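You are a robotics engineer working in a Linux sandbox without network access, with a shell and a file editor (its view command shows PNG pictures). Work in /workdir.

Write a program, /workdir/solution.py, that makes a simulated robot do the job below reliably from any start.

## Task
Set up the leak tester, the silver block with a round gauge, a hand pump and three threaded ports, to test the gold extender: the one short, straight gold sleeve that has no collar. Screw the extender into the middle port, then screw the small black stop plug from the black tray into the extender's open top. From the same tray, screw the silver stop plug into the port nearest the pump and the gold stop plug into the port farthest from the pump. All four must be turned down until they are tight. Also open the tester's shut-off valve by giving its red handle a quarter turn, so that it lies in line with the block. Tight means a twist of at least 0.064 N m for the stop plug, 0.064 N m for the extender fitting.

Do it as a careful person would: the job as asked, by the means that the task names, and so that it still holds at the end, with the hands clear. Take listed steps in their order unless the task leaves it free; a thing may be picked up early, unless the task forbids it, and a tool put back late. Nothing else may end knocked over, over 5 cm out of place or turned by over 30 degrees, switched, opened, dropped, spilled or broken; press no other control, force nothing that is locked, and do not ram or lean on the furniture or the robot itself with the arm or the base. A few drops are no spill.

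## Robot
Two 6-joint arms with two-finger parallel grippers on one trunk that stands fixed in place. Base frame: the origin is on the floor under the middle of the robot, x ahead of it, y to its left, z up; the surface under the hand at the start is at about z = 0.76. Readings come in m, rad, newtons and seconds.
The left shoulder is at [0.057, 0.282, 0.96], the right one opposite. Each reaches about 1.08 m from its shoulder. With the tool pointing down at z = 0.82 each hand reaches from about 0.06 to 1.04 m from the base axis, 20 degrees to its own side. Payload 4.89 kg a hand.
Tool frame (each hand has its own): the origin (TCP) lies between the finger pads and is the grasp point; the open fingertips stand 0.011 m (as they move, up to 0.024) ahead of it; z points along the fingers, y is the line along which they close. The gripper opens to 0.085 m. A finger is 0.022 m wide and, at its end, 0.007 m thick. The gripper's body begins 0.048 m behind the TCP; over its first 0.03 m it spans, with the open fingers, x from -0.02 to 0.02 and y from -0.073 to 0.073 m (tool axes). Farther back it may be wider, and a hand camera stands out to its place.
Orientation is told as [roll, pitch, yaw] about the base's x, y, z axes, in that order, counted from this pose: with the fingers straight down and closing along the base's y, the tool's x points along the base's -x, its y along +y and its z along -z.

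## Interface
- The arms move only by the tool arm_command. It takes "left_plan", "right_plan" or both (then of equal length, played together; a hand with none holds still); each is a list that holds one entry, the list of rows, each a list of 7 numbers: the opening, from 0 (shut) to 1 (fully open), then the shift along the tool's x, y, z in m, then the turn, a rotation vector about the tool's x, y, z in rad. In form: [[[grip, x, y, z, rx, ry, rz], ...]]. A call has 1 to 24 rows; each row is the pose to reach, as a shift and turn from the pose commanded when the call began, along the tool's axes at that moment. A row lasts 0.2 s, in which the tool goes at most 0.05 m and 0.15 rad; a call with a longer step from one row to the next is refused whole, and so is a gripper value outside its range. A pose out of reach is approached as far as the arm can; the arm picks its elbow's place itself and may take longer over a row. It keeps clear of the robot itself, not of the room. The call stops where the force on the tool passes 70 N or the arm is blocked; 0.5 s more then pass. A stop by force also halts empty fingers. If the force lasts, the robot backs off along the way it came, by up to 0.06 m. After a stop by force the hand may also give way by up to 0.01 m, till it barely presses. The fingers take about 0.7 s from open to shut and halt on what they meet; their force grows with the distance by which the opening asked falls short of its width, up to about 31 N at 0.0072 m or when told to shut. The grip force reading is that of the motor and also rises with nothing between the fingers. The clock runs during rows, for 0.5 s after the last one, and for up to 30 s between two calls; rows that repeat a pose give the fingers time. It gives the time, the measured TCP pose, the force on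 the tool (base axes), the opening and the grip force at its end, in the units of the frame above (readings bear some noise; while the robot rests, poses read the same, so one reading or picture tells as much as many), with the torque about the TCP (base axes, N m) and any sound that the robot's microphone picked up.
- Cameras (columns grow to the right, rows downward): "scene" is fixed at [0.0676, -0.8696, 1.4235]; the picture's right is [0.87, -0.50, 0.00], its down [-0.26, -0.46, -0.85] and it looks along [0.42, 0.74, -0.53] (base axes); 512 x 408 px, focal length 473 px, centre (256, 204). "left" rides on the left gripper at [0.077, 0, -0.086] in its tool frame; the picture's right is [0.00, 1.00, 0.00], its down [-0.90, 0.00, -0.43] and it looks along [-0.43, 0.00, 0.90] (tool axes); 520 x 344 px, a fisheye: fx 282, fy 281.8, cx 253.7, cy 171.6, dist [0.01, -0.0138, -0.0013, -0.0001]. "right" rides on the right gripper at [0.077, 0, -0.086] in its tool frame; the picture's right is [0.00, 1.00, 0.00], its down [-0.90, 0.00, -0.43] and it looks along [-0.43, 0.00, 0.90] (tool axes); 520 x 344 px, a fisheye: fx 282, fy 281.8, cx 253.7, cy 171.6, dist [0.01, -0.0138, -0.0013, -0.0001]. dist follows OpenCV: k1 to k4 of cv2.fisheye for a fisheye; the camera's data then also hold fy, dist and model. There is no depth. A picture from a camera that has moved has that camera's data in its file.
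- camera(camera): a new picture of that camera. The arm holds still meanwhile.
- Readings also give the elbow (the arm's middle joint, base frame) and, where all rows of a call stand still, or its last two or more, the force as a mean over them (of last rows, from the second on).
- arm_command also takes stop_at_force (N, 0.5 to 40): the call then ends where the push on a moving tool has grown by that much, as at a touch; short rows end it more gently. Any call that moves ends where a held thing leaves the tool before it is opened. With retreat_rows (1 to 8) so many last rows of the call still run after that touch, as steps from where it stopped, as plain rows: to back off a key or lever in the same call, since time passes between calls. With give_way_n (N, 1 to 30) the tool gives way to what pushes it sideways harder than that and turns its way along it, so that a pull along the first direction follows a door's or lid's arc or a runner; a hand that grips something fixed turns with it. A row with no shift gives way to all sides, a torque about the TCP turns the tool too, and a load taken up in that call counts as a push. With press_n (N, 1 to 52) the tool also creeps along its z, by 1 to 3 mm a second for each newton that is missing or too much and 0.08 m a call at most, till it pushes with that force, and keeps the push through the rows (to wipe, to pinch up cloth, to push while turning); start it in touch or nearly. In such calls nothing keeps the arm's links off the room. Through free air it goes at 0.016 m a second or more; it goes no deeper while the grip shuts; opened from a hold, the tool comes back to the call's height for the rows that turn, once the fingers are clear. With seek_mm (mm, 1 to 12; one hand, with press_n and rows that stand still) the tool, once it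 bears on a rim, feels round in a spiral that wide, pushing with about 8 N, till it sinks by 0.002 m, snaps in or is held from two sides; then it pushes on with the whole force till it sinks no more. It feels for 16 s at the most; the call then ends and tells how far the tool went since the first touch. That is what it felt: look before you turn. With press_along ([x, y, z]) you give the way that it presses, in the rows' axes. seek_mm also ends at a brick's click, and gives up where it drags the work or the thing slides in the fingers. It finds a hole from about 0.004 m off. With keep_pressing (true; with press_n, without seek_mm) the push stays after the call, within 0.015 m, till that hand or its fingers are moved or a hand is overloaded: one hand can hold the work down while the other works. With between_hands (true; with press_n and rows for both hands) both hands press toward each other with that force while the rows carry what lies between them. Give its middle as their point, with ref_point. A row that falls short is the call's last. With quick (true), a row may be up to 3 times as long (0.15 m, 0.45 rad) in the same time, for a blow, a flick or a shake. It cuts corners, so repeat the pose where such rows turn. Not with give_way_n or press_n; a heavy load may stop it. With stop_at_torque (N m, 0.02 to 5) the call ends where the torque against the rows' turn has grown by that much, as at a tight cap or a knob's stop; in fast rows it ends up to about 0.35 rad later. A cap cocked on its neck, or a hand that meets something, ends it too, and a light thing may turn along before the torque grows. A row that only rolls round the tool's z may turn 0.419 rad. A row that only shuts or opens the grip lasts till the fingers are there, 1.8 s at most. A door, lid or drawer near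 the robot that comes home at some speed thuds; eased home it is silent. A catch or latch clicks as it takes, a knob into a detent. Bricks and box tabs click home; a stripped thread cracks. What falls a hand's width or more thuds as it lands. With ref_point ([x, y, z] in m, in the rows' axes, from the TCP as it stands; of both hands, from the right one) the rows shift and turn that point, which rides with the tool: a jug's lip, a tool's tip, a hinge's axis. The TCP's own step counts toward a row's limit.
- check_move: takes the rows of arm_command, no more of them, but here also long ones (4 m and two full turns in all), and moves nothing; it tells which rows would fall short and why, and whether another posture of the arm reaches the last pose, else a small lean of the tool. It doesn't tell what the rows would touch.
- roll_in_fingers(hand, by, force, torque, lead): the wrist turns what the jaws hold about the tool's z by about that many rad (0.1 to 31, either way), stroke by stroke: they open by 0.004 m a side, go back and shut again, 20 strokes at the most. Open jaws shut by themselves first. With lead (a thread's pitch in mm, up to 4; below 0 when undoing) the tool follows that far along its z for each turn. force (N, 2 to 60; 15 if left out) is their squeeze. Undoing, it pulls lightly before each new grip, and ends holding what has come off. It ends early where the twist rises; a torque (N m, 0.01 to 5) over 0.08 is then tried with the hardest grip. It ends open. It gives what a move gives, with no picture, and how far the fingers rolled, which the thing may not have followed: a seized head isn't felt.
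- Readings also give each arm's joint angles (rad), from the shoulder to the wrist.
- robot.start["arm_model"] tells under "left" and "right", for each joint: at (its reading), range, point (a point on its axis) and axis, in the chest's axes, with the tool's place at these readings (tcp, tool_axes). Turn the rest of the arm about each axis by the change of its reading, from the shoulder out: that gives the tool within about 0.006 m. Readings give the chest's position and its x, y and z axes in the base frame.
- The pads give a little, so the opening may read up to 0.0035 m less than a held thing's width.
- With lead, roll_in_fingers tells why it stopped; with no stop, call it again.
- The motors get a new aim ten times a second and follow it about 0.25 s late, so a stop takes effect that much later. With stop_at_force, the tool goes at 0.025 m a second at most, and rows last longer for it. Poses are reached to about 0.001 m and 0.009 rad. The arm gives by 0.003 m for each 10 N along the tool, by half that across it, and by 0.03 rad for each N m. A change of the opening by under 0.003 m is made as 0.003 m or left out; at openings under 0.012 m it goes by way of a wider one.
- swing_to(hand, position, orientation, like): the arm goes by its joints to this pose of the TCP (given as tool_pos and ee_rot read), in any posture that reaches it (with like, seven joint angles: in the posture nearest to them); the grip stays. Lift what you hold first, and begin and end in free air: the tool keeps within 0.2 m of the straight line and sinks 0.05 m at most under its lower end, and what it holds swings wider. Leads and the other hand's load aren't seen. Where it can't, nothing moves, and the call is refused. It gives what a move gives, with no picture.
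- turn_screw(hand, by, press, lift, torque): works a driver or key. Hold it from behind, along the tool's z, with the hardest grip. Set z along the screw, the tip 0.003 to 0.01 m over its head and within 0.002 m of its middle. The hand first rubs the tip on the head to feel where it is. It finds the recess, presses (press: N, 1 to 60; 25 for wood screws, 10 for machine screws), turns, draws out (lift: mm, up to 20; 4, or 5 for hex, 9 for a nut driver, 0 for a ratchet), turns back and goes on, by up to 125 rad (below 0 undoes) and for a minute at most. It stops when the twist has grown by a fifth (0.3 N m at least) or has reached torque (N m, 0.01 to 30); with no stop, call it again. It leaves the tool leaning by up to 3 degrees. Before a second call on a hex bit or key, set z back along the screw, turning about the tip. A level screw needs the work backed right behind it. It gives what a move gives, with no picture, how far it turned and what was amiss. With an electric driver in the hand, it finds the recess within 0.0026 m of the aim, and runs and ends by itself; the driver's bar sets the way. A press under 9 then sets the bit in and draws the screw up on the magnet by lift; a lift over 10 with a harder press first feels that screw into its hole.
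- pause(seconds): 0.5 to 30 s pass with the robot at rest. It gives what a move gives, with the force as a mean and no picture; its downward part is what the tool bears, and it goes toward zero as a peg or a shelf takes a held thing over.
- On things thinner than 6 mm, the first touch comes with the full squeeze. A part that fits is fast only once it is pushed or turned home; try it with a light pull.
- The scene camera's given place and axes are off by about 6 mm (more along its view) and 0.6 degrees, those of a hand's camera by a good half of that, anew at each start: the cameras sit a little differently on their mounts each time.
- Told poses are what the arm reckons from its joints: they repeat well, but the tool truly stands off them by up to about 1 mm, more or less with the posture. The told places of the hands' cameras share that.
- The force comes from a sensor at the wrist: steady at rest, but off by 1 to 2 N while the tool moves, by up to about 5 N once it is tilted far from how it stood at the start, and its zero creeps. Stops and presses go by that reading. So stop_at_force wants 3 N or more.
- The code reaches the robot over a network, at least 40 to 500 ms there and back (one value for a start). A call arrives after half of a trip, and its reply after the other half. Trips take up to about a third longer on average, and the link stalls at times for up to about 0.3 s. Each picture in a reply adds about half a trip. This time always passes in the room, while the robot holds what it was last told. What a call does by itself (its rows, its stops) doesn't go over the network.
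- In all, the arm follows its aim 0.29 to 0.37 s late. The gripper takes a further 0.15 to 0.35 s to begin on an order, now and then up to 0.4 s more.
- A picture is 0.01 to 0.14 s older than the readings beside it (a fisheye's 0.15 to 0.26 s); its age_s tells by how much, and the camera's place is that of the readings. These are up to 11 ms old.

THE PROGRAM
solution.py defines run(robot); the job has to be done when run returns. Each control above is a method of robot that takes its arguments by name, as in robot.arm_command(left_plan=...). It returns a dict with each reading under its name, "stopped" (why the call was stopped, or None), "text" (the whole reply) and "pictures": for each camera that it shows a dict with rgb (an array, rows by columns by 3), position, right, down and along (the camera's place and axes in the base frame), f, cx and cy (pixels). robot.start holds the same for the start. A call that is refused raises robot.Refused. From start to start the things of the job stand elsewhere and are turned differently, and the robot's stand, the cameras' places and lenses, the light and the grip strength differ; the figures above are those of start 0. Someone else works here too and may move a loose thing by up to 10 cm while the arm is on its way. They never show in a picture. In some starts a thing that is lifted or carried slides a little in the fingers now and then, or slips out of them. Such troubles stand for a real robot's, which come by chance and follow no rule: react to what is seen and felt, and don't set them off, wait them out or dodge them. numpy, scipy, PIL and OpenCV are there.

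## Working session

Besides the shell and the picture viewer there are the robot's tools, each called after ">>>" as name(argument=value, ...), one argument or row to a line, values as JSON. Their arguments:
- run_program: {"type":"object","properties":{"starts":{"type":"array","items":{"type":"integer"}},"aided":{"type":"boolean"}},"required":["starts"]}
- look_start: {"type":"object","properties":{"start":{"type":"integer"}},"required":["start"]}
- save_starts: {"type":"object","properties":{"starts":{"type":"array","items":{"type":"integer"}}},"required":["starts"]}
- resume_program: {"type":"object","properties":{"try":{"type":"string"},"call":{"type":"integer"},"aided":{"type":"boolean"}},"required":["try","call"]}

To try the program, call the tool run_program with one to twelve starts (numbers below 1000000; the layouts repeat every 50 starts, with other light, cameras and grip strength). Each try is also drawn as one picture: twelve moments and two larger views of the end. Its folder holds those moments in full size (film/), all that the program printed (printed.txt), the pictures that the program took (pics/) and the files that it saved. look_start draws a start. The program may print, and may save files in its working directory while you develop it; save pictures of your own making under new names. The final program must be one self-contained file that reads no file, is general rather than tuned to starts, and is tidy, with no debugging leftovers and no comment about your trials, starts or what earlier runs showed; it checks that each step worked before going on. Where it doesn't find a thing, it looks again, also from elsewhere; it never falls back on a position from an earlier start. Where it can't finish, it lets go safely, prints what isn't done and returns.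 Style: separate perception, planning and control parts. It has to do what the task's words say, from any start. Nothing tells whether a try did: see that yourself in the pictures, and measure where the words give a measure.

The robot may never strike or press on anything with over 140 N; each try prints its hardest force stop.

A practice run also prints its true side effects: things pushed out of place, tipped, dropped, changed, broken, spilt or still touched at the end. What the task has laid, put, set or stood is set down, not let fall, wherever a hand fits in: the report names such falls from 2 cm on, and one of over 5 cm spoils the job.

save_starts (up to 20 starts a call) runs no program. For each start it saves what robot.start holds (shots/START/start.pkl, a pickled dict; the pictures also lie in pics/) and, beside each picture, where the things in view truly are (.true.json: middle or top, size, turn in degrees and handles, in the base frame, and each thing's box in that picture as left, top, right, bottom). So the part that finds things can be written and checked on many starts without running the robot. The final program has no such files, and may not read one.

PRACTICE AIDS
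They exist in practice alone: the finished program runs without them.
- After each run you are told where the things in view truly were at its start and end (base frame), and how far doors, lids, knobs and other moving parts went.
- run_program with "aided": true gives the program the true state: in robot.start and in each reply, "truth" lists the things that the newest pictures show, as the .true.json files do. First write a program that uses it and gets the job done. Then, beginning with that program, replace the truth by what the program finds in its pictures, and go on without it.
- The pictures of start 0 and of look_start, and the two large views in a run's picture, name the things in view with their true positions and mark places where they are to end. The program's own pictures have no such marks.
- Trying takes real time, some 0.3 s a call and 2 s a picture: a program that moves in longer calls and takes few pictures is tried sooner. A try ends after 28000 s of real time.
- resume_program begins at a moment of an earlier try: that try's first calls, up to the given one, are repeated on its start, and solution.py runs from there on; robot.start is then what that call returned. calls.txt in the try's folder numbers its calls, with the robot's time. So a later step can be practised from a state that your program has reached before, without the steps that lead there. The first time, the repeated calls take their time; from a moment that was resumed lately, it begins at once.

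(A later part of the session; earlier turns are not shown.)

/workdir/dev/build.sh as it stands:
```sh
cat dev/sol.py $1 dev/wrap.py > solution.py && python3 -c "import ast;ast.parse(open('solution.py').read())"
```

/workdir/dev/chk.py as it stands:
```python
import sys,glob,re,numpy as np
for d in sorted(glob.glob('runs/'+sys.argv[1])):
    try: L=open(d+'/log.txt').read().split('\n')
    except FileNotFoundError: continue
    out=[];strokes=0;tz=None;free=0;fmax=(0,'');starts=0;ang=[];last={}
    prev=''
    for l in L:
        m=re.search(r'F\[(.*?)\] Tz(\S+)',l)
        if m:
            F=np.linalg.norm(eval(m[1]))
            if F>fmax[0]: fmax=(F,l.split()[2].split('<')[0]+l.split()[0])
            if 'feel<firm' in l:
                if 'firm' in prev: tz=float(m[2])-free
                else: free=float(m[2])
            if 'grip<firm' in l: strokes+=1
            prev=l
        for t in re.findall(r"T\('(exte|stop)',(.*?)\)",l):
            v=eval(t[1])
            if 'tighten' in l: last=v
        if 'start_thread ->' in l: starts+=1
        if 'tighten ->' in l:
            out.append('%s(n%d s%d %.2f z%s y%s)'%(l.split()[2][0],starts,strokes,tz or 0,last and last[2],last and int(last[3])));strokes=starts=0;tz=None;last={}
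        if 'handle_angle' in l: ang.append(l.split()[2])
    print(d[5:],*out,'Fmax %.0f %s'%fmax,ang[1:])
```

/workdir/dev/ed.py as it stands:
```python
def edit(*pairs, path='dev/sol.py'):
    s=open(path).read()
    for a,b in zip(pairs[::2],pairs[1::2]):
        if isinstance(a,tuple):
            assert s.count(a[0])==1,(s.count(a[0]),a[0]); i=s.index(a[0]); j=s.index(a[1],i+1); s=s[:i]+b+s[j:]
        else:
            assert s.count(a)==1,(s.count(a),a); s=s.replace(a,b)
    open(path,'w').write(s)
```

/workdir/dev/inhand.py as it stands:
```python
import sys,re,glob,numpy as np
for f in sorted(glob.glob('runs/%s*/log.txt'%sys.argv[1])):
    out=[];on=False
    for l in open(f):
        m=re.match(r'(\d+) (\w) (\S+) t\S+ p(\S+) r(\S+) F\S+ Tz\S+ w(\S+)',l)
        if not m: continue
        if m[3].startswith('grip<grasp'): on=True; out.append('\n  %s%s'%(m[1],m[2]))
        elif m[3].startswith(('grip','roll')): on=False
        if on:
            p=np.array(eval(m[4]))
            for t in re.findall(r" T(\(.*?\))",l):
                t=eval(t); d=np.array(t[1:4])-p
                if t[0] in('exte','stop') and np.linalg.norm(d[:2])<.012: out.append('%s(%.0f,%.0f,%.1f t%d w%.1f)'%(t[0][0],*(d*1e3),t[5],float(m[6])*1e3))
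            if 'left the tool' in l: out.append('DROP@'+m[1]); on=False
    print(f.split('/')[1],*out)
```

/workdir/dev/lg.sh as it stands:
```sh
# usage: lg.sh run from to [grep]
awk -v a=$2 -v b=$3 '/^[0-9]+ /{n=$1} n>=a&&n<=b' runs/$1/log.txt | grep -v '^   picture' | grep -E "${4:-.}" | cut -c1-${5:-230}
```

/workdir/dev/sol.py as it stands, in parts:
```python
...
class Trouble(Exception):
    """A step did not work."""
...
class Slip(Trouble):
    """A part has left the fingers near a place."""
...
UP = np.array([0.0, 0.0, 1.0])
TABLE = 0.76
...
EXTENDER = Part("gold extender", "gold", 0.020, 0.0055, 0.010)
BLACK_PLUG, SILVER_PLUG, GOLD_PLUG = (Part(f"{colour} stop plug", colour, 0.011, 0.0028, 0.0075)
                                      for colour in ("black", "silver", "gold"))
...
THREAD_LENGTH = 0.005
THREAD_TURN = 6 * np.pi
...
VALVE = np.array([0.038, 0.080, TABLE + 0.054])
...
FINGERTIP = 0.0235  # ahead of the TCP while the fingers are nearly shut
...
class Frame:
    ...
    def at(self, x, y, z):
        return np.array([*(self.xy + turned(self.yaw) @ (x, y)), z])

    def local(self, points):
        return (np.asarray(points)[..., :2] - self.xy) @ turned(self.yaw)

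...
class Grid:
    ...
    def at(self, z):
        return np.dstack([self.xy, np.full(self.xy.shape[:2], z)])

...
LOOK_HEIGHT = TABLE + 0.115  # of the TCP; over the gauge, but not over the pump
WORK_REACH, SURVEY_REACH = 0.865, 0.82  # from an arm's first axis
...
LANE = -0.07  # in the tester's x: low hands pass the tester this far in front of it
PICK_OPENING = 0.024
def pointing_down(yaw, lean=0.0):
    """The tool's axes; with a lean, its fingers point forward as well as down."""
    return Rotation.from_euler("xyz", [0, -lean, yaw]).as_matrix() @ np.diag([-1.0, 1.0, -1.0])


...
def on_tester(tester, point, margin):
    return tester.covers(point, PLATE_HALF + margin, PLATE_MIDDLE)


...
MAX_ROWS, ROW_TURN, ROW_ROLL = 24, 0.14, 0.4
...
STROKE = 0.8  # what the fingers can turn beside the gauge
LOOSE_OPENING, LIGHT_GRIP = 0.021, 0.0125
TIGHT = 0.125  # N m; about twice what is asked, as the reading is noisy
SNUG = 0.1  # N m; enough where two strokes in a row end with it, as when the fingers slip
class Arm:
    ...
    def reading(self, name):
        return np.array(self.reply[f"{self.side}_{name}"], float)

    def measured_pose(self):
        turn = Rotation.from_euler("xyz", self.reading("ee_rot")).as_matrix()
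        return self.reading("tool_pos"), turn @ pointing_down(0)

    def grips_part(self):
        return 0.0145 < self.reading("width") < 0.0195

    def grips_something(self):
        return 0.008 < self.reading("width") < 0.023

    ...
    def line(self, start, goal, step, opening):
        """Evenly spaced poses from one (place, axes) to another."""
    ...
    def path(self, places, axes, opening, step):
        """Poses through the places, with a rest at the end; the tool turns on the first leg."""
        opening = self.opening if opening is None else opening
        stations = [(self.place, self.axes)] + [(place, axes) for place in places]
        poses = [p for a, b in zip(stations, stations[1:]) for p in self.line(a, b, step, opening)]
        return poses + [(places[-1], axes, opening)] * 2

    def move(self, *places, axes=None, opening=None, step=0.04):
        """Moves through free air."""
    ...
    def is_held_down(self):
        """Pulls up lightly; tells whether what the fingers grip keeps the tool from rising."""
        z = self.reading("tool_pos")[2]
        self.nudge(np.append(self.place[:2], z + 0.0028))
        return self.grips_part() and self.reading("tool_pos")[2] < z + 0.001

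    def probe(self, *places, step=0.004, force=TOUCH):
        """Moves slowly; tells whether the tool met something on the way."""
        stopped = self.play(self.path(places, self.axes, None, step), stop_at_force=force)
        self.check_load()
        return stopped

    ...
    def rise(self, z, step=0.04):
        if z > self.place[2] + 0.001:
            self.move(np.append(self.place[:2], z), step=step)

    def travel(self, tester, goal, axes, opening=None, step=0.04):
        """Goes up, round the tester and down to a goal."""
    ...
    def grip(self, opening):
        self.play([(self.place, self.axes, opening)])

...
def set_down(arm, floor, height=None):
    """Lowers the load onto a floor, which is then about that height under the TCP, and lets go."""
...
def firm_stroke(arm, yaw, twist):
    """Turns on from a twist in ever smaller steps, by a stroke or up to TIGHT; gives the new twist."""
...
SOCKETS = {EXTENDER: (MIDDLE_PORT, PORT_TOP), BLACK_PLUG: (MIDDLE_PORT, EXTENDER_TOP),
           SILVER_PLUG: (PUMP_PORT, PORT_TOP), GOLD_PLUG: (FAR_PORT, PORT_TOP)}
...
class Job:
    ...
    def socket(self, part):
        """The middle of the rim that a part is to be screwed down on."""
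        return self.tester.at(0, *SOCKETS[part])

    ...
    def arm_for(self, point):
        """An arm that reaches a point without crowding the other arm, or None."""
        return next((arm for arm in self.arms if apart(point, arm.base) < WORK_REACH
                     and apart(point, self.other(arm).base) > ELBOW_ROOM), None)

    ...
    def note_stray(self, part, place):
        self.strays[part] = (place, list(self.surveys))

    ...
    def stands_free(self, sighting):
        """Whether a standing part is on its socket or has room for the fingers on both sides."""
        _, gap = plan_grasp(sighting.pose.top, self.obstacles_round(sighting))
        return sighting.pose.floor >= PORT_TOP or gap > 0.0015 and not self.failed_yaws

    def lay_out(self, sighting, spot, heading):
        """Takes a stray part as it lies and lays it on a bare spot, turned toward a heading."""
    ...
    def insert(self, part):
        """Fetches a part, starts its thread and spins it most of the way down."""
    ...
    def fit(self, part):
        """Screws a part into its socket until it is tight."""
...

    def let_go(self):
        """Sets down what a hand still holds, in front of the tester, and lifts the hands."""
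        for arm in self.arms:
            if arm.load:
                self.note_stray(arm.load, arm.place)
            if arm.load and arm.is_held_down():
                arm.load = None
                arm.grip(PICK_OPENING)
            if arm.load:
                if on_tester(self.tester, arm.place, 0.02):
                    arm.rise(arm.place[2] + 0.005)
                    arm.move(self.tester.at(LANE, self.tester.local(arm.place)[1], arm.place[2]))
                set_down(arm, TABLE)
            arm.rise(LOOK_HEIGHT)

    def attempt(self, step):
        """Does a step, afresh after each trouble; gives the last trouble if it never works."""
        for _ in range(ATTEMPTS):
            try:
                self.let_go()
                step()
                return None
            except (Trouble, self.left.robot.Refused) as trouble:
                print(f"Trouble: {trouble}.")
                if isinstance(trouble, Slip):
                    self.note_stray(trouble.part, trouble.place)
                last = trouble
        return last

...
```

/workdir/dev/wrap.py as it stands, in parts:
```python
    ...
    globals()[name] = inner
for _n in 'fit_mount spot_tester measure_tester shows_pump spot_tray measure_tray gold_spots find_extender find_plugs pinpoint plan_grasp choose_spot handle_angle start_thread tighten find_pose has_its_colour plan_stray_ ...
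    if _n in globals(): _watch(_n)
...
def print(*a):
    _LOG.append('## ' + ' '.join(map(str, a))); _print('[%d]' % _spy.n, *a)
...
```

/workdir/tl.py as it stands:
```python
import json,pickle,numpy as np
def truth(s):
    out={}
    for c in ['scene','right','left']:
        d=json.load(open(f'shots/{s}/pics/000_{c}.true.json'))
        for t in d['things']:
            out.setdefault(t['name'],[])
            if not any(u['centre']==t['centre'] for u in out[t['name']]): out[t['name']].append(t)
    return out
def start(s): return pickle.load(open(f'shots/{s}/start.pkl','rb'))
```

```bash
cd /workdir && cat > /tmp/e3.py <<'EOF'
import sys; sys.path.insert(0,'dev')
from ed import edit
edit(('''    def line(self''','''    def path(self'''),'',
'''for p in self.line(a, b, step, opening)]''','''for p in line(a, b, step, opening)]''',
'''class Arm:''','''def line(start, goal, step, opening):
    """Evenly spaced poses from one (place, axes) to another; the wrist turns by way of zero yaw."""
    first, last = (Rotation.from_matrix(axes @ DOWN).as_euler("xyz") for _, axes in (start, goal))
    rows = max(np.linalg.norm(goal[0] - start[0]) / step, np.linalg.norm(last - first) / ROW_TURN)
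    count = int(np.ceil(rows - 1e-6)) + 1
    turns = Rotation.from_euler("xyz", np.linspace(first, last, count)).as_matrix()
    places = np.linspace(start[0], goal[0], count)
    return [(place, turn @ DOWN, opening) for place, turn in zip(places[1:], turns[1:])]


class Arm:''',
'''MAX_ROWS, ROW_TURN, ROW_ROLL = 24, 0.14, 0.4''','''MAX_ROWS, ROW_TURN = 24, 0.13''',
'''PICK_OPENING = 0.024
''','''PICK_OPENING = 0.024
DOWN = np.diag([-1.0, 1.0, -1.0])  # the tool's axes at zero roll, pitch and yaw
''',
''' @ np.diag([-1.0, 1.0, -1.0])


def within''',''' @ DOWN


def within''',
'''turn @ pointing_down(0)''','''turn @ DOWN''',
'''    """Shuts the fingers on a part that lies between them in any way."""
    opening = arm.opening
    arm.grip(0.0)
    if not arm.grips_something():
        arm.grip(opening)
        raise Trouble(f"the fingers missed the {part.name}")
''','''    """Shuts the fingers on a part that lies between them in any way."""
    opening = arm.opening
    arm.grip(0.0)
    if not arm.grips_something() or arm.reading("width") > opening - 0.0045:
        arm.grip(opening)
        raise Trouble(f"the fingers did not get the {part.name} by itself")
''',
'''            outward = np.sign(arm.base[1]) * np.pi / 2  # the hand has room to lean to its own side
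            yaw = np.angle(-np.exp(1j * pose.heading)) if pose.on_its_side else outward
            if spot is not None and apart(pose.xy, spot) < 0.03 and pose.tilt and abs(yaw - outward) < 0.4:
''','''            yaw = np.angle(-np.exp(1j * pose.heading)) if pose.on_its_side else arm.outward
            laid_out = spot is not None and apart(pose.xy, spot) < 0.03 and abs(yaw - arm.outward) < 0.4
            if laid_out and pose.tilt:
''',
'''self.lay_out(sighting, spot, -outward)''','''self.lay_out(sighting, spot, -(self.arm_for(spot) or arm).outward)''',
'''        self.place, self.axes = self.measured_pose()
        self.opening''','''        self.outward = np.sign(self.base[1]) * np.pi / 2  # the yaw at which the hand can lean far
        self.place, self.axes = self.measured_pose()
        self.opening''',
'''np.sign(arm.base[1]) * np.array([1, 0, -1])]''','''np.sign(arm.outward) * np.array([1, 0, -1])]''',
'''yaw = np.clip(np.angle(np.exp(1j * (yaw + heading - pose.heading))), -1.7, 1.7)''',
'''yaw = np.clip(wrapped(yaw + heading - pose.heading), -1.7, 1.7)''',
'''yaw = np.angle(-np.exp(1j * pose.heading)) if''','''yaw = wrapped(pose.heading + np.pi) if''',
'''def apart(a, b):''','''def wrapped(angle):
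    return (angle + np.pi) % (2 * np.pi) - np.pi


def apart(a, b):''',
)
EOF
python3 /tmp/e3.py; grep -n "ROW_ROLL" dev/sol.py; python3 dev/rec.py '025_start7[89]' | cut -c1-700; python3 dev/rec.py '022_start3' | cut -c1-900
```

```text
025_start78 
 [47] gold extender slipped out of the fingers P59(0.62 309,259 f0 t90 h230) lay_out:w166 {e 308,259,9 t90} P82(0.68 380,331 f0 t90 h270) tip_up:w166 {e 381,330,8 t90} {e 380,330,21 t90} {e 380,332,10 t0} P102(0.87 381,333 f0 t0 h0) pick:w166 {e 380,333,10 t1} thread:True 
 [184] silver stop plug slipped out of the fing pick:w181 {s 401,148,5 t0} 
 [200] black stop plug slipped out of the finge P210(0.57 401,148 f0 t0 h0) P216(0.42 359,81 f4 t55 h80) nocol p P222(0.34 494,156 f32 t180 h0) nocol P222(0.35 491,155 f56 t180 h0) nocol P228(0.35 354,116 f4 t90 h270) pick:w181 {s 401,149,5 t1} thread:True 
 [529] gold stop plug slipped out of the finger P539(0.92 348,52 f4 t180 h0) lay_out:w178 {s 347,53,9 t180} P561(0.96 362,-101 f0 t180 h0) tip_up:w178 {s 362,-101,17 t180} {s 365,-82,5 t0} P582(0.84 366,-81 f0 t0 h0) pick:w178 {s 365,-81,5 t0} thread:True
025_start79 
 [45] gold extender slipped out of the fingers P55(0.68 410,-274 f0 t90 h200) lay_out:w168 {e 409,-275,8 t90} p P101(0.68 346,-188 f0 t90 h90) lay_out:w168 {e 346,-189,8 t90} P123(0.75 362,-98 f0 t90 h90) lay_out:w168 {e 362,-99,8 t90} P145(0.76 362,-97 f0 t90 h270) tip_up:w168 {e 362,-97,9 t90} {e 362,-97,21 t90} {e 362,-95,10 t0} P165(0.93 362,-96 f0 t0 h0) pick:w168 {e 362,-96,10 t1} thread:True 
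 [257] silver stop plug slipped out of the fing pick:w179 {s 421,147,8 t58} {s 420,148,8 t55} 
 [273] black stop plug slipped out of the finge P282(0.50 420,148 f0 t55 h10) p P294(0.81 349,64 f4 t0 h0) nocol p P306(0.37 498,155 f32 t0 h0) nocol p lay_out:w179 {s 420,148,8 t56} P329(0.57 361,218 f0 t55 h270) tip_up:w179 {s 362,218,8 t56} {s 362,218,20 t56} {s 362,220,5 t0} P349(0.60 362,220 f0 t0 h0) pick:w179 {s 362,220,5 t1} thread:True 
 [583] gold stop plug slipped out of the finger p P593(0.43 494,155 f32 t180 h0) P599(0.84 398,96 f0 t180 h0) lay_out:w175 {s 397,97,5 t180} P622(0.89 354,200 f0 t180 h0) tip_up:w175 {s 354,200,17 t180} {s 359,221,5 t0} P643(0.89 360,221 f0 t0 h0) pick:w172 {s 359,220,5 t1} thread:True
022_start3 
 [44] gold extender slipped out of the fingers P58(0.65 466,-219 f0 t90 h30) lay_out:w168 {e 465,-220,8 t90} 
 [67] gold extender slipped out of the fingers P81(0.86 443,-233 f0 t180 h0) lay_out:w168 {e 443,-233,10 t180} P117(0.83 361,-270 f0 t180 h0) tip_up:w164 {e 362,-269,10 t180} {e 361,-269,21 t180} {e 364,-273,8 t90} P138(0.71 364,-273 f0 t90 h90) tip_up:w168 {e 364,-273,20 t90} {e 363,-274,10 t0} P158(0.92 363,-274 f0 t0 h0) pick:w164 {e 363,-273,10 t1} thread:True
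```

```bash
cd /workdir && for r in 013 014 022 023; do python3 dev/inhand.py $r; done | python3 -c "
import sys,re
for l in sys.stdin:
    if not l.startswith(' '): name=l.strip(); continue
    v=[(float(a),float(b),float(c),float(t)) for a,b,c,t in re.findall(r'\(([-\d.]+),([-\d.]+),([-\d.]+) t(\d+)',l)]
    if 'DROP' in l or any(abs(x[0]-v[0][0])>1.5 or abs(x[1]-v[0][1])>2.5 or abs(x[2]-v[0][2])>1.4 or x[3]>2 for x in v): print(name,l.strip()[:200])
"
cat > dev/x_tilt.py <<'EOF'


# ---- test rig: each part sits askew in the fingers, as after a slide ----
_grasp, _tilted, _rng = grasp, set(), []
def grasp(arm, part, place):
    st = arm.robot.start
    if not _rng: _rng.append(np.random.default_rng(int(abs(st['left_tool_pos'][0]) * 1e4 + st['pictures']['left']['rgb'].sum() % 1000)))
    rng = _rng[0]
    if part in _tilted or (part is SILVER_PLUG and BLACK_PLUG not in _tilted): return _grasp(arm, part, place)
    _tilted.add(part)
    axes = arm.axes
    tilt = {EXTENDER: .26, BLACK_PLUG: .0, SILVER_PLUG: .2, GOLD_PLUG: .12}[part] * rng.choice([-1, 1]) * rng.uniform(.6, 1)
    aside = rng.uniform(-.003, .003) if part is not BLACK_PLUG else -rng.uniform(.002, .005)
    print('rig', part.name, round(tilt * 57.3), round(aside * 1e3, 1))
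    lean = axes @ Rotation.from_rotvec([0, tilt, 0]).as_matrix()
    goal = place + aside * axes[:, 0] - lean[:, 2] * (FINGERTIP - part.hold)
    arm.move(goal + .02 * UP, axes=lean); arm.probe(goal); arm.grip(0.0); arm.load = part
    arm.move(arm.place + .015 * UP); arm.move(arm.place, axes=axes)
EOF
sh dev/build.sh dev/x_tilt.py
```

```text
013_start1 183L s(0,-1,-22.0 t1 w18.0) s(0,-1,-22.3 t1 w18.0) s(0,-1,-23.9 t0 w17.2) s(0,-1,-23.7 t0 w17.2) s(1,-0,-24.0 t0 w17.2)
014_start11 158L s(2,-0,-21.3 t0 w17.5) s(1,0,-23.1 t0 w17.5) s(1,0,-23.2 t0 w17.5) s(2,1,-23.4 t0 w17.2)
014_start25 42R e(-0,-0,-23.0 t0 w17.2) e(-1,0,-23.1 t0 w17.2) DROP@44
014_start9 279L s(-1,-1,-22.2 t0 w18.0) s(-1,-1,-21.7 t0 w18.0) s(1,-1,-22.2 t0 w18.0) s(-0,-1,-21.6 t0 w18.0) s(0,-0,-21.9 t0 w18.0)
022_start3 41L e(1,1,-24.9 t0 w16.8) DROP@43
022_start3 166R e(-0,0,-23.0 t1 w16.4) e(0,0,-23.9 t0 w16.4) e(-1,1,-24.4 t0 w16.8) e(-0,1,-24.1 t0 w16.8) e(0,0,-24.4 t0 w16.8) e(0,0,-24.8 t0 w16.8)
022_start8 101L s(0,1,-22.7 t0 w18.0) s(1,1,-22.2 t0 w18.0) s(1,-0,-22.5 t0 w17.6) s(2,-1,-22.0 t0 w17.6) s(1,-1,-22.6 t0 w17.6)
023_start60 101L s(0,1,-22.7 t0 w18.1) s(1,0,-22.1 t0 w17.6) s(2,-0,-22.1 t0 w17.6) s(2,0,-22.6 t0 w17.6) s(2,-1,-22.6 t0 w17.6)
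023_start66 124L s(0,-0,-22.3 t0 w18.1) s(-1,-1,-22.1 t0 w18.1) s(-1,-1,-23.6 t0 w17.6) s(-1,-1,-23.7 t0 w17.6) e(-0,-1,-37.8 t0 w17.6) s(-0,-1,-23.8 t0 w17.6)
023_start72 247L s(0,0,-21.5 t0 w17.9) s(-1,0,-20.8 t0 w17.9) s(0,0,-21.3 t1 w17.9) s(0,1,-20.7 t1 w17.9) s(-2,-0,-20.9 t0 w17.9)
023_start73 40R e(-1,-0,-24.3 t1 w16.8) e(-0,0,-24.2 t1 w16.8) e(-1,-0,-24.5 t1 w16.8) e(0,-1,-24.5 t1 w16.8) e(0,-1,-25.4 t1 w16.8) e(0,-1,-24.4 t1 w16.8) e(1,-0,-24.7 t0 w16.8)
023_start74 118L s(1,-0,-21.7 t2 w18.0) s(0,-1,-21.0 t2 w18.0) s(1,0,-21.7 t1 w18.0) s(1,0,-21.3 t1 w18.0) s(0,0,-21.7 t0 w18.0) e(-0,1,-37.0 t0 w18.0) s(-0,1,-21.0 t1 w18.0)
023_start74 223L s(0,-0,-22.6 t0 w18.0) s(-0,-1,-22.4 t0 w18.0) s(1,0,-22.9 t1 w17.6) s(0,0,-22.6 t1 w17.6) s(-0,0,-21.4 t4 w18.0) s(-0,-1,-21.3 t4 w18.0)
```

>>> run_program(
  starts=[80,81,82],
  aided=true,
)

```text
start 80: the program ran to its end; ended at 740 s after 375 calls; force stops 0; side effects: none; picture: runs/026_start80/film.png
truly, at the start (base frame, m): second test port middle [0.495, 0.155, 0.796], turned -90.0 degrees; extender fitting middle [0.494, -0.256, 0.77], turned -70.0 degrees; first test port middle [0.495, 0.201, 0.796], turned -90.0 degrees; third test port middle [0.495, 0.109, 0.796], turned -90.0 degrees; shut-off valve middle [0.533, 0.235, 0.809], turned to 90.0 degrees (shut 0.0, open 90.0); reservoir cap middle [0.73, 0.445, 0.946], turned -90.0 degrees; bottle cap middle [0.79, 0.33, 0.943], turned -80.0 degrees; air pump plunger middle [0.533, 0.273, 0.92], slid to -0.0 (shut 0.0, open 0.05); flow wheel middle [0.725, 0.545, 0.814], turned to 0.0 degrees (shut 0.0, open 360.0); radiator middle [0.525, 0.445, 0.778], turned -87.0 degrees; bottle cap middle [0.77, 0.235, 0.943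], turned -102.0 degrees; radiator fan middle [0.802, 0.6, 0.85], turned to 0.0 degrees (shut 0.0, open 360.0); coolant bottle middle [0.79, 0.33, 0.854], turned -80.0 degrees; funnel middle [0.655, 0.295, 0.822], turned -90.0 degrees; cleaning cloth middle [0.584, 0.603, 0.763], its own corners [[0.518, 0.669, 0.761], [0.517, 0.663, 0.763], [0.521, 0.664, 0.764], [0.525, 0.668, 0.766]], 26% lying open; fan switch middle [0.684, 0.718, 0.834], turned to -24.0 degrees (shut -24.0, open 24.0)
truly, at the end (base frame, m): second test port middle [0.495, 0.155, 0.796], turned -90.0 degrees; extender fitting middle [0.495, 0.155, 0.806], turned -46.0 degrees; first test port middle [0.495, 0.201, 0.796], turned -90.0 degrees; third test port middle [0.495, 0.109, 0.796], turned -90.0 degrees; shut-off valve middle [0.533, 0.235, 0.809], turned to -0.0 degrees (shut 0.0, open 90.0); zip bag middle [0.517, -0.542, 0.766], turned -91.0 degrees; zip bag middle [0.538, -0.58, 0.765], turned -90.0 degrees; zip bag middle [0.556, -0.559, 0.77], turned -94.0 degrees; fitting collar middle [0.503, -0.443, 0.776], turned -90.0 degrees; zip bag middle [0.534, -0.606, 0.764], turned -90.0 degrees; zip bag middle [0.537, -0.496, 0.764], turned -90.0 degrees; zip bag middle [0.557, -0.541, 0.766], turned -90.0 degrees; barbed fitting middle [0.503, -0.443, 0.771], turned -90.0 degrees; radiator middle [0.525, 0.445, 0.778], turned -87.0 degrees; used elbow fitting swivel middle [0.503, 0.706, 0.773], turned to -0.0 degrees (shut 0.0, open 360.0); fitting collar middle [0.495, -0.415, 0.774], turned -18.0 degrees
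truly, parts that move: shut-off valve turns from 0 (shut) to 90 (open) degrees: 90 at the start, -0 to 90 on the way, -0 at the end; air pump plunger slides from 0 (shut) to 50 (open) mm: -0 at the start, -0 to -0 on the way, -0 at the end; flow wheel turns from 0 (shut) to 360 (open) degrees: 0 at the start, 0 to 0 on the way, 0 at the end; radiator fan turns from 0 (shut) to 360 (open) degrees: 0 at the start, 0 to 0 on the way, 0 at the end; fan switch turns from -24 (shut) to 24 (open) degrees: -24 at the start, -24 to -24 on the way, -24 at the end; vent button slides from 0 (shut) to 3 (open) mm: -0 at the start, -0 to -0 on the way, -0 at the end; used elbow fitting swivel turns from 0 (shut) to 360 (open) degrees: -0 at the start, -0 to -0 on the way, -0 at the end; elbow fitting swivel turns from 0 (shut) to 360 (open) degrees: -0 at the start, -0 to -0 on the way, -0 at the end
[5] Done: find the leak tester.
[38] rig gold extender -10 1.4
[99] Done: screw the extender into the middle port.
[121] rig black stop plug 0 -3.0
[195] Done: screw the black plug into the extender.
[201] rig silver stop plug -8 1.0
[277] Done: screw the silver plug in near the pump.
[283] rig gold stop plug -7 0.5
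[361] Done: screw the gold plug in far from the pump.
[373] Done: open the shut-off valve.

start 81: the program ran to its end; ended at 877 s after 453 calls; force stops 0; side effects: none; picture: runs/026_start81/film.png
truly, at the start (base frame, m): second test port middle [0.495, 0.105, 0.796], turned -90.0 degrees; extender fitting middle [0.479, -0.226, 0.77], turned 13.0 degrees; first test port middle [0.495, 0.151, 0.796], turned -90.0 degrees; third test port middle [0.495, 0.059, 0.796], turned -90.0 degrees; shut-off valve middle [0.533, 0.185, 0.809], turned to 90.0 degrees (shut 0.0, open 90.0); reservoir cap middle [0.73, 0.395, 0.946], turned -90.0 degrees; air pump plunger middle [0.533, 0.223, 0.92], slid to -0.0 (shut 0.0, open 0.05); bottle cap middle [0.79, 0.28, 0.943], turned -80.0 degrees; bottle cap middle [0.77, 0.185, 0.943], turned -102.0 degrees; flow wheel middle [0.725, 0.495, 0.814], turned to 0.0 degrees (shut 0.0, open 360.0); radiator middle [0.525, 0.395, 0.778], turned -87.0 degrees; funnel middle [0.655, 0.245, 0.822], turned -90.0 degrees; coolant bottle middle [0.79, 0.28, 0.854], turned -80.0 degrees; radiator fan middle [0.802, 0.55, 0.85], turned to 0.0 degrees (shut 0.0, open 360.0); distilled water bottle middle [0.77, 0.185, 0.854], turned -102.0 degrees; cleaning cloth middle [0.584, 0.553, 0.763], its own corners [[0.518, 0.619, 0.761], [0.517, 0.613, 0.763], [0.521, 0.614, 0.764], [0.525, 0.618, 0.766]], 26% lying open
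truly, at the end (base frame, m): second test port middle [0.495, 0.105, 0.796], turned -90.0 degrees; extender fitting middle [0.495, 0.105, 0.806], turned 12.0 degrees; first test port middle [0.495, 0.151, 0.796], turned -90.0 degrees; third test port middle [0.495, 0.059, 0.796], turned -90.0 degrees; shut-off valve middle [0.533, 0.185, 0.809], turned to -0.0 degrees (shut 0.0, open 90.0); fitting collar middle [0.503, -0.493, 0.776], turned -90.0 degrees; zip bag middle [0.517, -0.592, 0.766], turned -91.0 degrees; barbed fitting middle [0.503, -0.493, 0.771], turned -90.0 degrees; fitting collar middle [0.495, -0.465, 0.774], turned -18.0 degrees; used elbow fitting swivel middle [0.503, 0.656, 0.773], turned to -0.0 degrees (shut 0.0, open 360.0); zip bag middle [0.556, -0.609, 0.77], turned -94.0 degrees; zip bag middle [0.537, -0.546, 0.764], turned -90.0 degrees; used elbow fitting middle [0.518, 0.657, 0.772], turned -84.0 degrees; zip bag middle [0.538, -0.63, 0.765], turned -90.0 degrees; fitting collar middle [0.52, -0.466, 0.774], turned 10.0 degrees; fitting collar middle [0.494, -0.437, 0.774], turned -16.0 degrees
truly, parts that move: shut-off valve turns from 0 (shut) to 90 (open) degrees: 90 at the start, -0 to 90 on the way, -0 at the end; air pump plunger slides from 0 (shut) to 50 (open) mm: -0 at the start, -0 to -0 on the way, -0 at the end; flow wheel turns from 0 (shut) to 360 (open) degrees: 0 at the start, 0 to 0 on the way, 0 at the end; radiator fan turns from 0 (shut) to 360 (open) degrees: 0 at the start, 0 to 0 on the way, 0 at the end; vent button slides from 0 (shut) to 3 (open) mm: -0 at the start, -0 to -0 on the way, -0 at the end; used elbow fitting swivel turns from 0 (shut) to 360 (open) degrees: -0 at the start, -0 to -0 on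 the way, -0 at the end; elbow fitting swivel turns from 0 (shut) to 360 (open) degrees: -0 at the start, -0 to -0 on the way, -0 at the end; elbow fitting swivel turns from 0 (shut) to 360 (open) degrees: -0 at the start, -0 to -0 on the way, -0 at the end
[5] Done: find the leak tester.
[38] rig gold extender 10 2.4
[129] Done: screw the extender into the middle port.
[151] rig black stop plug 0 -2.0
[234] Done: screw the black plug into the extender.
[240] rig silver stop plug 7 0.8
[336] Done: screw the silver plug in near the pump.
[342] rig gold stop plug 6 -2.6
[439] Done: screw the gold plug in far from the pump.
[451] Done: open the shut-off valve.

start 82: the program ran to its end; ended at 935 s after 459 calls; force stops 0; side effects: none; picture: runs/026_start82/film.png
truly, at the start (base frame, m): second test port middle [0.695, 0.155, 0.796], turned -90.0 degrees; extender fitting middle [0.692, -0.176, 0.77], turned 33.0 degrees; first test port middle [0.695, 0.201, 0.796], turned -90.0 degrees; third test port middle [0.695, 0.109, 0.796], turned -90.0 degrees; shut-off valve middle [0.733, 0.235, 0.809], turned to 90.0 degrees (shut 0.0, open 90.0); air pump plunger middle [0.733, 0.273, 0.92], slid to -0.0 (shut 0.0, open 0.05); stop plug middle [0.547, 0.011, 0.769], turned -37.0 degrees; stop plug middle [0.529, 0.07, 0.769], turned -72.0 degrees; plug tray middle [0.55, 0.05, 0.767], turned -90.0 degrees; stop plug middle [0.545, 0.09, 0.769], turned -9.0 degrees
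truly, at the end (base frame, m): second test port middle [0.695, 0.155, 0.796], turned -90.0 degrees; extender fitting middle [0.695, 0.155, 0.806], turned 18.0 degrees; first test port middle [0.695, 0.201, 0.796], turned -90.0 degrees; third test port middle [0.695, 0.109, 0.796], turned -90.0 degrees; shut-off valve middle [0.733, 0.235, 0.809], turned to -0.0 degrees (shut 0.0, open 90.0); zip bag middle [0.717, -0.542, 0.766], turned -91.0 degrees; zip bag middle [0.738, -0.58, 0.765], turned -90.0 degrees; fitting collar middle [0.695, -0.415, 0.774], turned -18.0 degrees; used elbow fitting swivel middle [0.703, 0.706, 0.773], turned to -0.0 degrees (shut 0.0, open 360.0); zip bag middle [0.734, -0.606, 0.764], turned -90.0 degrees; zip bag middle [0.756, -0.559, 0.77], turned -94.0 degrees; fitting collar middle [0.694, -0.387, 0.774], turned -16.0 degrees; radiator middle [0.725, 0.445, 0.778], turned -87.0 degrees
truly, parts that move: shut-off valve turns from 0 (shut) to 90 (open) degrees: 90 at the start, -0 to 90 on the way, -0 at the end; air pump plunger slides from 0 (shut) to 50 (open) mm: -0 at the start, -0 to -0 on the way, -0 at the end; vent button slides from 0 (shut) to 3 (open) mm: -0 at the start, -0 to -0 on the way, -0 at the end; elbow fitting swivel turns from 0 (shut) to 360 (open) degrees: -0 at the start, -0 to -0 on the way, -0 at the end; used elbow fitting swivel turns from 0 (shut) to 360 (open) degrees: -0 at the start, -0 to -0 on the way, -0 at the end; elbow fitting swivel turns from 0 (shut) to 360 (open) degrees: -0 at the start, -0 to -0 on the way, -0 at the end; elbow fitting swivel turns from 0 (shut) to 360 (open) degrees: -0 at the start, -0 to -0 on the way, -0 at the end; elbow fitting swivel turns from 0 (shut) to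 360 (open) degrees: -0 at the start, -0 to -0 on the way, -0 at the end
[5] Done: find the leak tester.
[36] rig gold extender 12 1.5
[129] Done: screw the extender into the middle port.
[166] rig black stop plug 0 -4.2
[261] Done: screw the black plug into the extender.
[267] rig silver stop plug 10 2.4
[361] Done: screw the silver plug in near the pump.
[367] rig gold stop plug -6 -0.0
[445] Done: screw the gold plug in far from the pump.
[457] Done: open the shut-off valve.
```

```bash
cd /workdir; python3 dev/chk.py '026*'; python3 dev/inhand.py 026 | cut -c1-330; sh dev/lg.sh 023_start74 226 236 "" 260 | cut -c1-260
```

```text
026_start80 T(n2 s3 0.13 z0.806 y-46) T(n1 s6 0.13 z0.817 y-43) T(n1 s5 0.19 z0.802 y-67) T(n1 s4 0.14 z0.802 y70) Fmax 8 nudge296 ['0.0']
026_start81 T(n5 s4 0.26 z0.806 y12) T(n1 s6 0.13 z0.817 y-50) T(n1 s7 0.22 z0.802 y-56) T(n1 s8 0.19 z0.802 y37) Fmax 10 nudge164 ['0.0349']
026_start82 T(n4 s4 0.15 z0.807 y18) T(n2 s6 0.24 z0.817 y-64) T(n4 s5 0.15 z0.802 y-93) T(n1 s5 0.28 z0.802 y66) Fmax 8 roll353 ['0.0']
026_start80 
  41L e(4,1,-24.1 t0 w17.2) e(0,0,-23.8 t10 w17.2) e(1,-1,-24.4 t10 w17.2) e(-1,-1,-23.7 t10 w17.2) e(-1,-0,-24.5 t10 w17.2) e(1,-0,-23.5 t10 w17.2) 
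  108L s(0,-0,-22.1 t0 w17.9) s(0,1,-22.1 t0 w17.9) s(1,0,-21.9 t0 w17.9) s(0,1,-22.2 t0 w17.9) 
  124L s(-2,0,-22.1 t1 w17.9) s(-2,0,-22.2 t1 w17.9) s(-2,0,-21.8 t1 w17.9) s(-2,-1,-21.5 t1 w17.9) s(-2,-1,-21.4 t1 w17.9) s(-1,-0,-22.5 t0 w17.9) 
  204L s(5,0,-21.6 t0 w17.9) s(5,0,-21.7 t0 w17.9) s(2,0,-21.5 t7 w17.9) s(1,0,-21.8 t8 w17.9) s(1,0,-21.7 t7 w17.9) s(2,1,-21.4 t7 w17.9) s(1,1,-21.4 t7 w17.9) s(1,0,-21.9 t0 w17.2) 
  286L s(1,-4,-21.6 t0 w17.9) s(0,-1,-21.6 t6 w17.9) s(0,-1,-21.3 t6 w17.9) s(1,0,-22.0 t7 w17.9) s(1,0,-21.8 t7 w17.9) s(1,0,-21.8 t0 w17.9)
026_start81 
  41L e(1,-1,-23.8 t1 w17.0) e(1,-1,-24.1 t1 w17.0) e(5,-0,-23.2 t10 w17.0) e(5,-1,-23.4 t10 w17.0) e(5,2,-23.2 t10 w17.0) e(6,2,-23.1 t10 w17.0) e(5,1,-23.0 t10 w17.0) 
  138L s(0,-1,-21.4 t0 w18.0) s(0,0,-22.0 t0 w18.0) s(0,0,-22.3 t0 w18.0) s(0,0,-22.4 t0 w18.0) 
  154L s(-1,-1,-21.9 t0 w18.0) s(-1,-1,-22.3 t0 w18.0) s(-0,-1,-22.6 t1 w17.0) s(-1,-1,-22.2 t1 w17.0) s(0,-1,-22.1 t0 w17.0) 
  243L s(-0,-0,-22.1 t1 w18.0) s(-0,-0,-21.8 t1 w18.0) s(3,-0,-21.6 t7 w18.0) s(2,-0,-21.7 t7 w18.0) s(2,0,-21.6 t8 w18.0) s(2,0,-21.5 t8 w18.0) s(2,0,-21.3 t5 w18.0) 
  345L s(0,4,-22.2 t1 w18.0) s(0,4,-22.2 t1 w18.0) s(-0,2,-22.5 t7 w18.0) s(0,1,-22.0 t6 w18.0) s(-1,-1,-21.4 t7 w17.7) s(-1,-1,-22.0 t7 w17.7) s(0,-1,-22.1 t0 w17.0) s(0,-1,-22.5 t0 w17.0)
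026_start82 
  39R e(-1,1,-23.5 t1 w16.4) e(-1,0,-23.4 t1 w16.4) e(4,0,-23.2 t13 w16.4) e(5,0,-23.3 t13 w16.4) e(3,2,-23.9 t10 w16.8) e(3,2,-24.1 t10 w16.8) e(3,2,-24.2 t10 w16.8) 
  153L s(0,0,-22.0 t0 w18.0) s(0,0,-21.5 t0 w18.0) s(1,1,-21.8 t1 w18.0) s(1,1,-21.3 t1 w18.0) s(1,-0,-22.0 t1 w18.0) 
  169L s(-4,0,-22.1 t0 w18.0) s(-4,0,-21.4 t0 w18.0) s(-3,-1,-21.4 t0 w18.0) s(-3,-1,-22.0 t0 w18.0) s(-3,-1,-21.3 t0 w18.0) 
  270L s(0,-0,-21.6 t0 w17.6) s(4,-0,-21.8 t10 w17.6) s(4,-0,-21.9 t10 w17.6) s(3,1,-22.0 t10 w17.6) s(4,1,-22.8 t10 w17.2) s(4,1,-23.0 t10 w17.2) 
  370L s(1,-2,-22.4 t1 w18.0) s(1,-2,-22.0 t1 w18.0) s(1,1,-22.4 t7 w18.0) s(0,1,-23.0 t7 w18.0) s(0,-0,-22.7 t6 w18.0) s(0,-0,-22.7 t6 w18.0) s(1,0,-22.6 t0 w18.0)
226 L move<start_thread<<genexpr> t507.0 p[0.4957,0.2499,0.8316] r[-0.002,0.005,0.398] F[0.2,-0.4,0.7] Tz0.03 w0.0176 f38.3  T('stop',0.496,0.25,0.809,-72.0,1)
227 L feel<start_thread<<genexpr> t508.4 p[0.4957,0.2499,0.8316] r[-0.002,0.005,0.398] F[0.0,-0.5,0.6] Tz0.02 w0.0176 f37.9 
228 L probe<start_thread<<genexpr> t510.2 p[0.4953,0.2509,0.8304] r[0.007,0.005,0.4] F[0.2,-0.5,0.3] Tz0.01 w0.018 f37.8 stopped in row 5 (left hand): the force on the tool changed by as much as was asked; the commanded pose now lies on the row's line,as far a
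229 L feel<check_load<probe t511.6 p[0.4952,0.2507,0.8303] r[-0.002,0.002,0.4] F[0.3,-0.7,0.1] Tz0.01 w0.018 f38.0  T('stop',0.495,0.25,0.809,-72.0,4)
230 L roll<start_thread<<genexpr> t514.8 p[0.4949,0.2512,0.8271] r[0.003,0.006,-0.4] F[-2.9,2.0,4.1] Tz0.03 w0.0176 f37.4  T('stop',0.495,0.251,0.806,-117.0,0)
231 L nudge<is_held_down<start_thread t516.5 p[0.4949,0.2512,0.8271] r[0.003,0.006,-0.402] F[-1.2,1.8,-7.0] Tz0.0 w0.0176 f37.7 
232 L nudge<start_thread<<genexpr> t518.2 p[0.4949,0.2512,0.8271] r[0.002,0.005,-0.4] F[-3.2,2.5,0.8] Tz0.0 w0.0176 f37.7 
   start_thread -> True (0.0s)
233 L grip<insert<fit t520.3 p[0.4949,0.2513,0.8271] r[0.002,0.004,-0.4] F[0.2,-0.5,0.6] Tz0.05 w0.0211 f0.1  T('stop',0.495,0.251,0.806,-116.0,0)
234 L move<insert<fit t522.9 p[0.4954,0.2508,0.8261] r[0.002,0.003,0.401] F[-0.1,-0.7,0.7] Tz0.01 w0.0211 f0.1 
235 L roll<run_down<insert t533.8 p[0.4951,0.2513,0.8262] r[0.0,0.0,0.398] F[0.2,-0.7,0.9] Tz0.01 w0.0211 f0.1  T('stop',0.495,0.251,0.805,66.0,0)
236 L roll<run_down<insert t543.3 p[0.495,0.2513,0.8264] r[0.0,-0.002,0.403] F[0.3,-0.4,0.5] Tz0.02 w0.0209 f0.0  T('stop',0.495,0.251,0.805,-76.0,0)
```

```bash
cd /workdir && cat > /tmp/e4.py <<'EOF'
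import sys; sys.path.insert(0,'dev')
from ed import edit
edit(('''def tighten(arm, yaw):''','''def push_valve'''),
'''def tighten(arm, part, yaw):
    """Turns a started part until it is tight."""
    twist = 0.0
    for _ in range(int(1.2 * THREAD_TURN / STROKE)):
        earlier, twist = twist, firm_stroke(arm, yaw, twist)
        held = arm.grips_part()
        arm.grip(LOOSE_OPENING)
        if not held:
            raise Slip(part, arm.place)
        if twist >= TIGHT or min(twist, earlier) >= SNUG:
            return
        arm.move(arm.place, axes=pointing_down(yaw + STROKE / 2))
    raise Trouble(f"the {part.name} did not come tight")


def stands_proud(arm, top):
    """Lets go of a part and feels whether it stands higher than the top it has when seated."""
    arm.grip(PICK_OPENING + 0.002)
    arm.rise(top + FINGERTIP + 0.01, step=0.006)
    arm.grip(0.0)
    arm.probe(np.append(arm.place[:2], top + FINGERTIP + 0.002), step=0.002)
    return arm.reading("tool_pos")[2] > top + FINGERTIP + 0.003


''',
('''    def fit(self, part):''','''    def open_valve'''),
'''    def fit(self, part):
        """Screws a part into its socket until it is tight on its seat."""
        if part not in self.started:
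            self.insert(part)
        arm, place = self.started[part]
        yaw = self.tester.yaw
        arm.travel(self.tester, place, pointing_down(yaw + STROKE / 2), LOOSE_OPENING, step=0.006)
        tighten(arm, part, yaw)
        if stands_proud(arm, self.socket(part)[2] + part.height - THREAD_LENGTH):
            raise Trouble(f"the {part.name} has jammed above its seat")
        arm.rise(LOOK_HEIGHT)

''',
'''        self.open_ports = [port for port in self.open_ports if port != SOCKETS[part][0]]
''','',
'''        self.open_ports = list(PORTS)
''','',
'''    # --- Getting about''','''    @property
    def open_ports(self):
        return [port for port in PORTS if all(port != SOCKETS[part][0] for part in self.started)]

    # --- Getting about''',
'''self.open_ports or PORTS, 0.018''','''self.open_ports, 0.018''',
'''    def arm_for(self, point):''','''    def nearest_arm(self, point):
        return min(self.arms, key=lambda arm: apart(point, arm.base))

    def can_fit(self, arm, part):
        """Whether an arm may be the one that screws a part in."""
        return arm is self.nearest_arm(self.tester.xy) or apart(self.socket(part), arm.base) < WORK_REACH

    def arm_for(self, point):''',
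'''arm or min(self.arms, key=lambda arm: apart(point, arm.base))''','''arm or self.nearest_arm(point)''',
'''fitter, spot = self.arm_for(self.socket(part)), None''','''fitter, spot = self.nearest_arm(self.tester.xy), None''',
'''            if (pose.tilt == 0 and apart(self.socket(part), arm.base) < WORK_REACH
                    and (spot is not None or self.stands_free(sighting))):
''','''            ready = pose.tilt == 0 and (spot is not None or self.stands_free(sighting))
            if ready and self.can_fit(arm, part):
''',
'''        if apart(port, arm.base) > WORK_REACH:''','''        if not self.can_fit(arm, part):''',
'''arm = self.arm_for(self.tester.at(0, 0, 0))''','''arm = self.nearest_arm(self.tester.xy)''',
'''arm = self.arm_for(self.tester.at(*VALVE))''','''arm = self.nearest_arm(self.tester.xy)''',
'''            except (Trouble, self.left.robot.Refused) as trouble:
                print(f"Trouble: {trouble}.")
                if isinstance(trouble, Slip):
''','''            except Exception as trouble:  # also a refused call, or a picture that makes no sense
                print(f"Trouble: {trouble}.")
                if isinstance(trouble, Slip):
                    self.started.pop(trouble.part, None)
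''',
'''        """Does a step, afresh after each trouble; gives the last trouble if it never works."""''',
'''        """Does a step, afresh after each trouble; tells whether it has worked."""''',
'''                step()
                return None
''','''                step()
                return True
''',
'''                last = trouble
        return last
''','''        return False
''',
'''self.attempt(steps[0][1]) is None:''','''self.attempt(steps[0][1]):''',
)
EOF
python3 /tmp/e4.py; python3 - <<'EOF'
import sys; sys.path.insert(0,'dev'); sys.path.insert(0,'.')
from tl import *
import collections
c=collections.Counter()
for s in range(40):
    t=truth(s)
    try:
        p=[x for x in (t if isinstance(t,list) else t.values()) if x['name']=='second test port'][0]['centre']; c[tuple(p[:2])]+=1
    except Exception as e: print(s,e); break
print(sorted(c.items()))
EOF
grep -ho " f[0-9.]* " runs/02[2356]*/log.txt >/dev/null; for d in runs/02[2356]_* runs/014_*; do grep -h "grip<firm\|grip<tighten.*w0.017" $d/log.txt | tail -1 | grep -o " f[0-9.]*" | tail -1; done | sort | tr '\n' ' '
```

```text
0 list indices must be integers or slices, not str
[]
 f20.4  f20.9  f21.6  f21.8  f22.7  f22.7  f22.9  f23.8  f24.5  f25.7  f27.4  f27.8  f30.2  f30.9  f31.6  f31.6  f34.0  f35.2  f36.0  f36.8  f36.8  f38.0  f38.3  f39.2  f40.0  f40.6  f41.4  f41.6  f41.9  f42.7  f42.9  f43.2  f44.4 
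```

```bash
cd /workdir && cat > /tmp/e5.py <<'EOF'
import sys; sys.path.insert(0,'dev')
from ed import edit
edit(('''    def let_go(self):''','''    def attempt'''),
'''    def let_go(self):
        """Sets down what a hand still holds, in front of the tester, and lifts the hands."""
        for arm in self.arms:
            if arm.load:
                self.note_stray(arm.load, arm.place)
            if arm.load and not arm.is_held_down():
                if on_tester(self.tester, arm.place, 0.02):
                    arm.rise(arm.place[2] + 0.005)
                    arm.move(self.tester.at(LANE, self.tester.local(arm.place)[1], arm.place[2]))
                set_down(arm, TABLE)
            elif arm.grips_part():
                arm.load = None
                arm.grip(PICK_OPENING)
            arm.rise(LOOK_HEIGHT)

''')
edit("start_thread tighten","start_thread tighten stands_proud",path='dev/wrap.py')
EOF
python3 /tmp/e5.py; sh dev/build.sh
```

```text
(no output)
```

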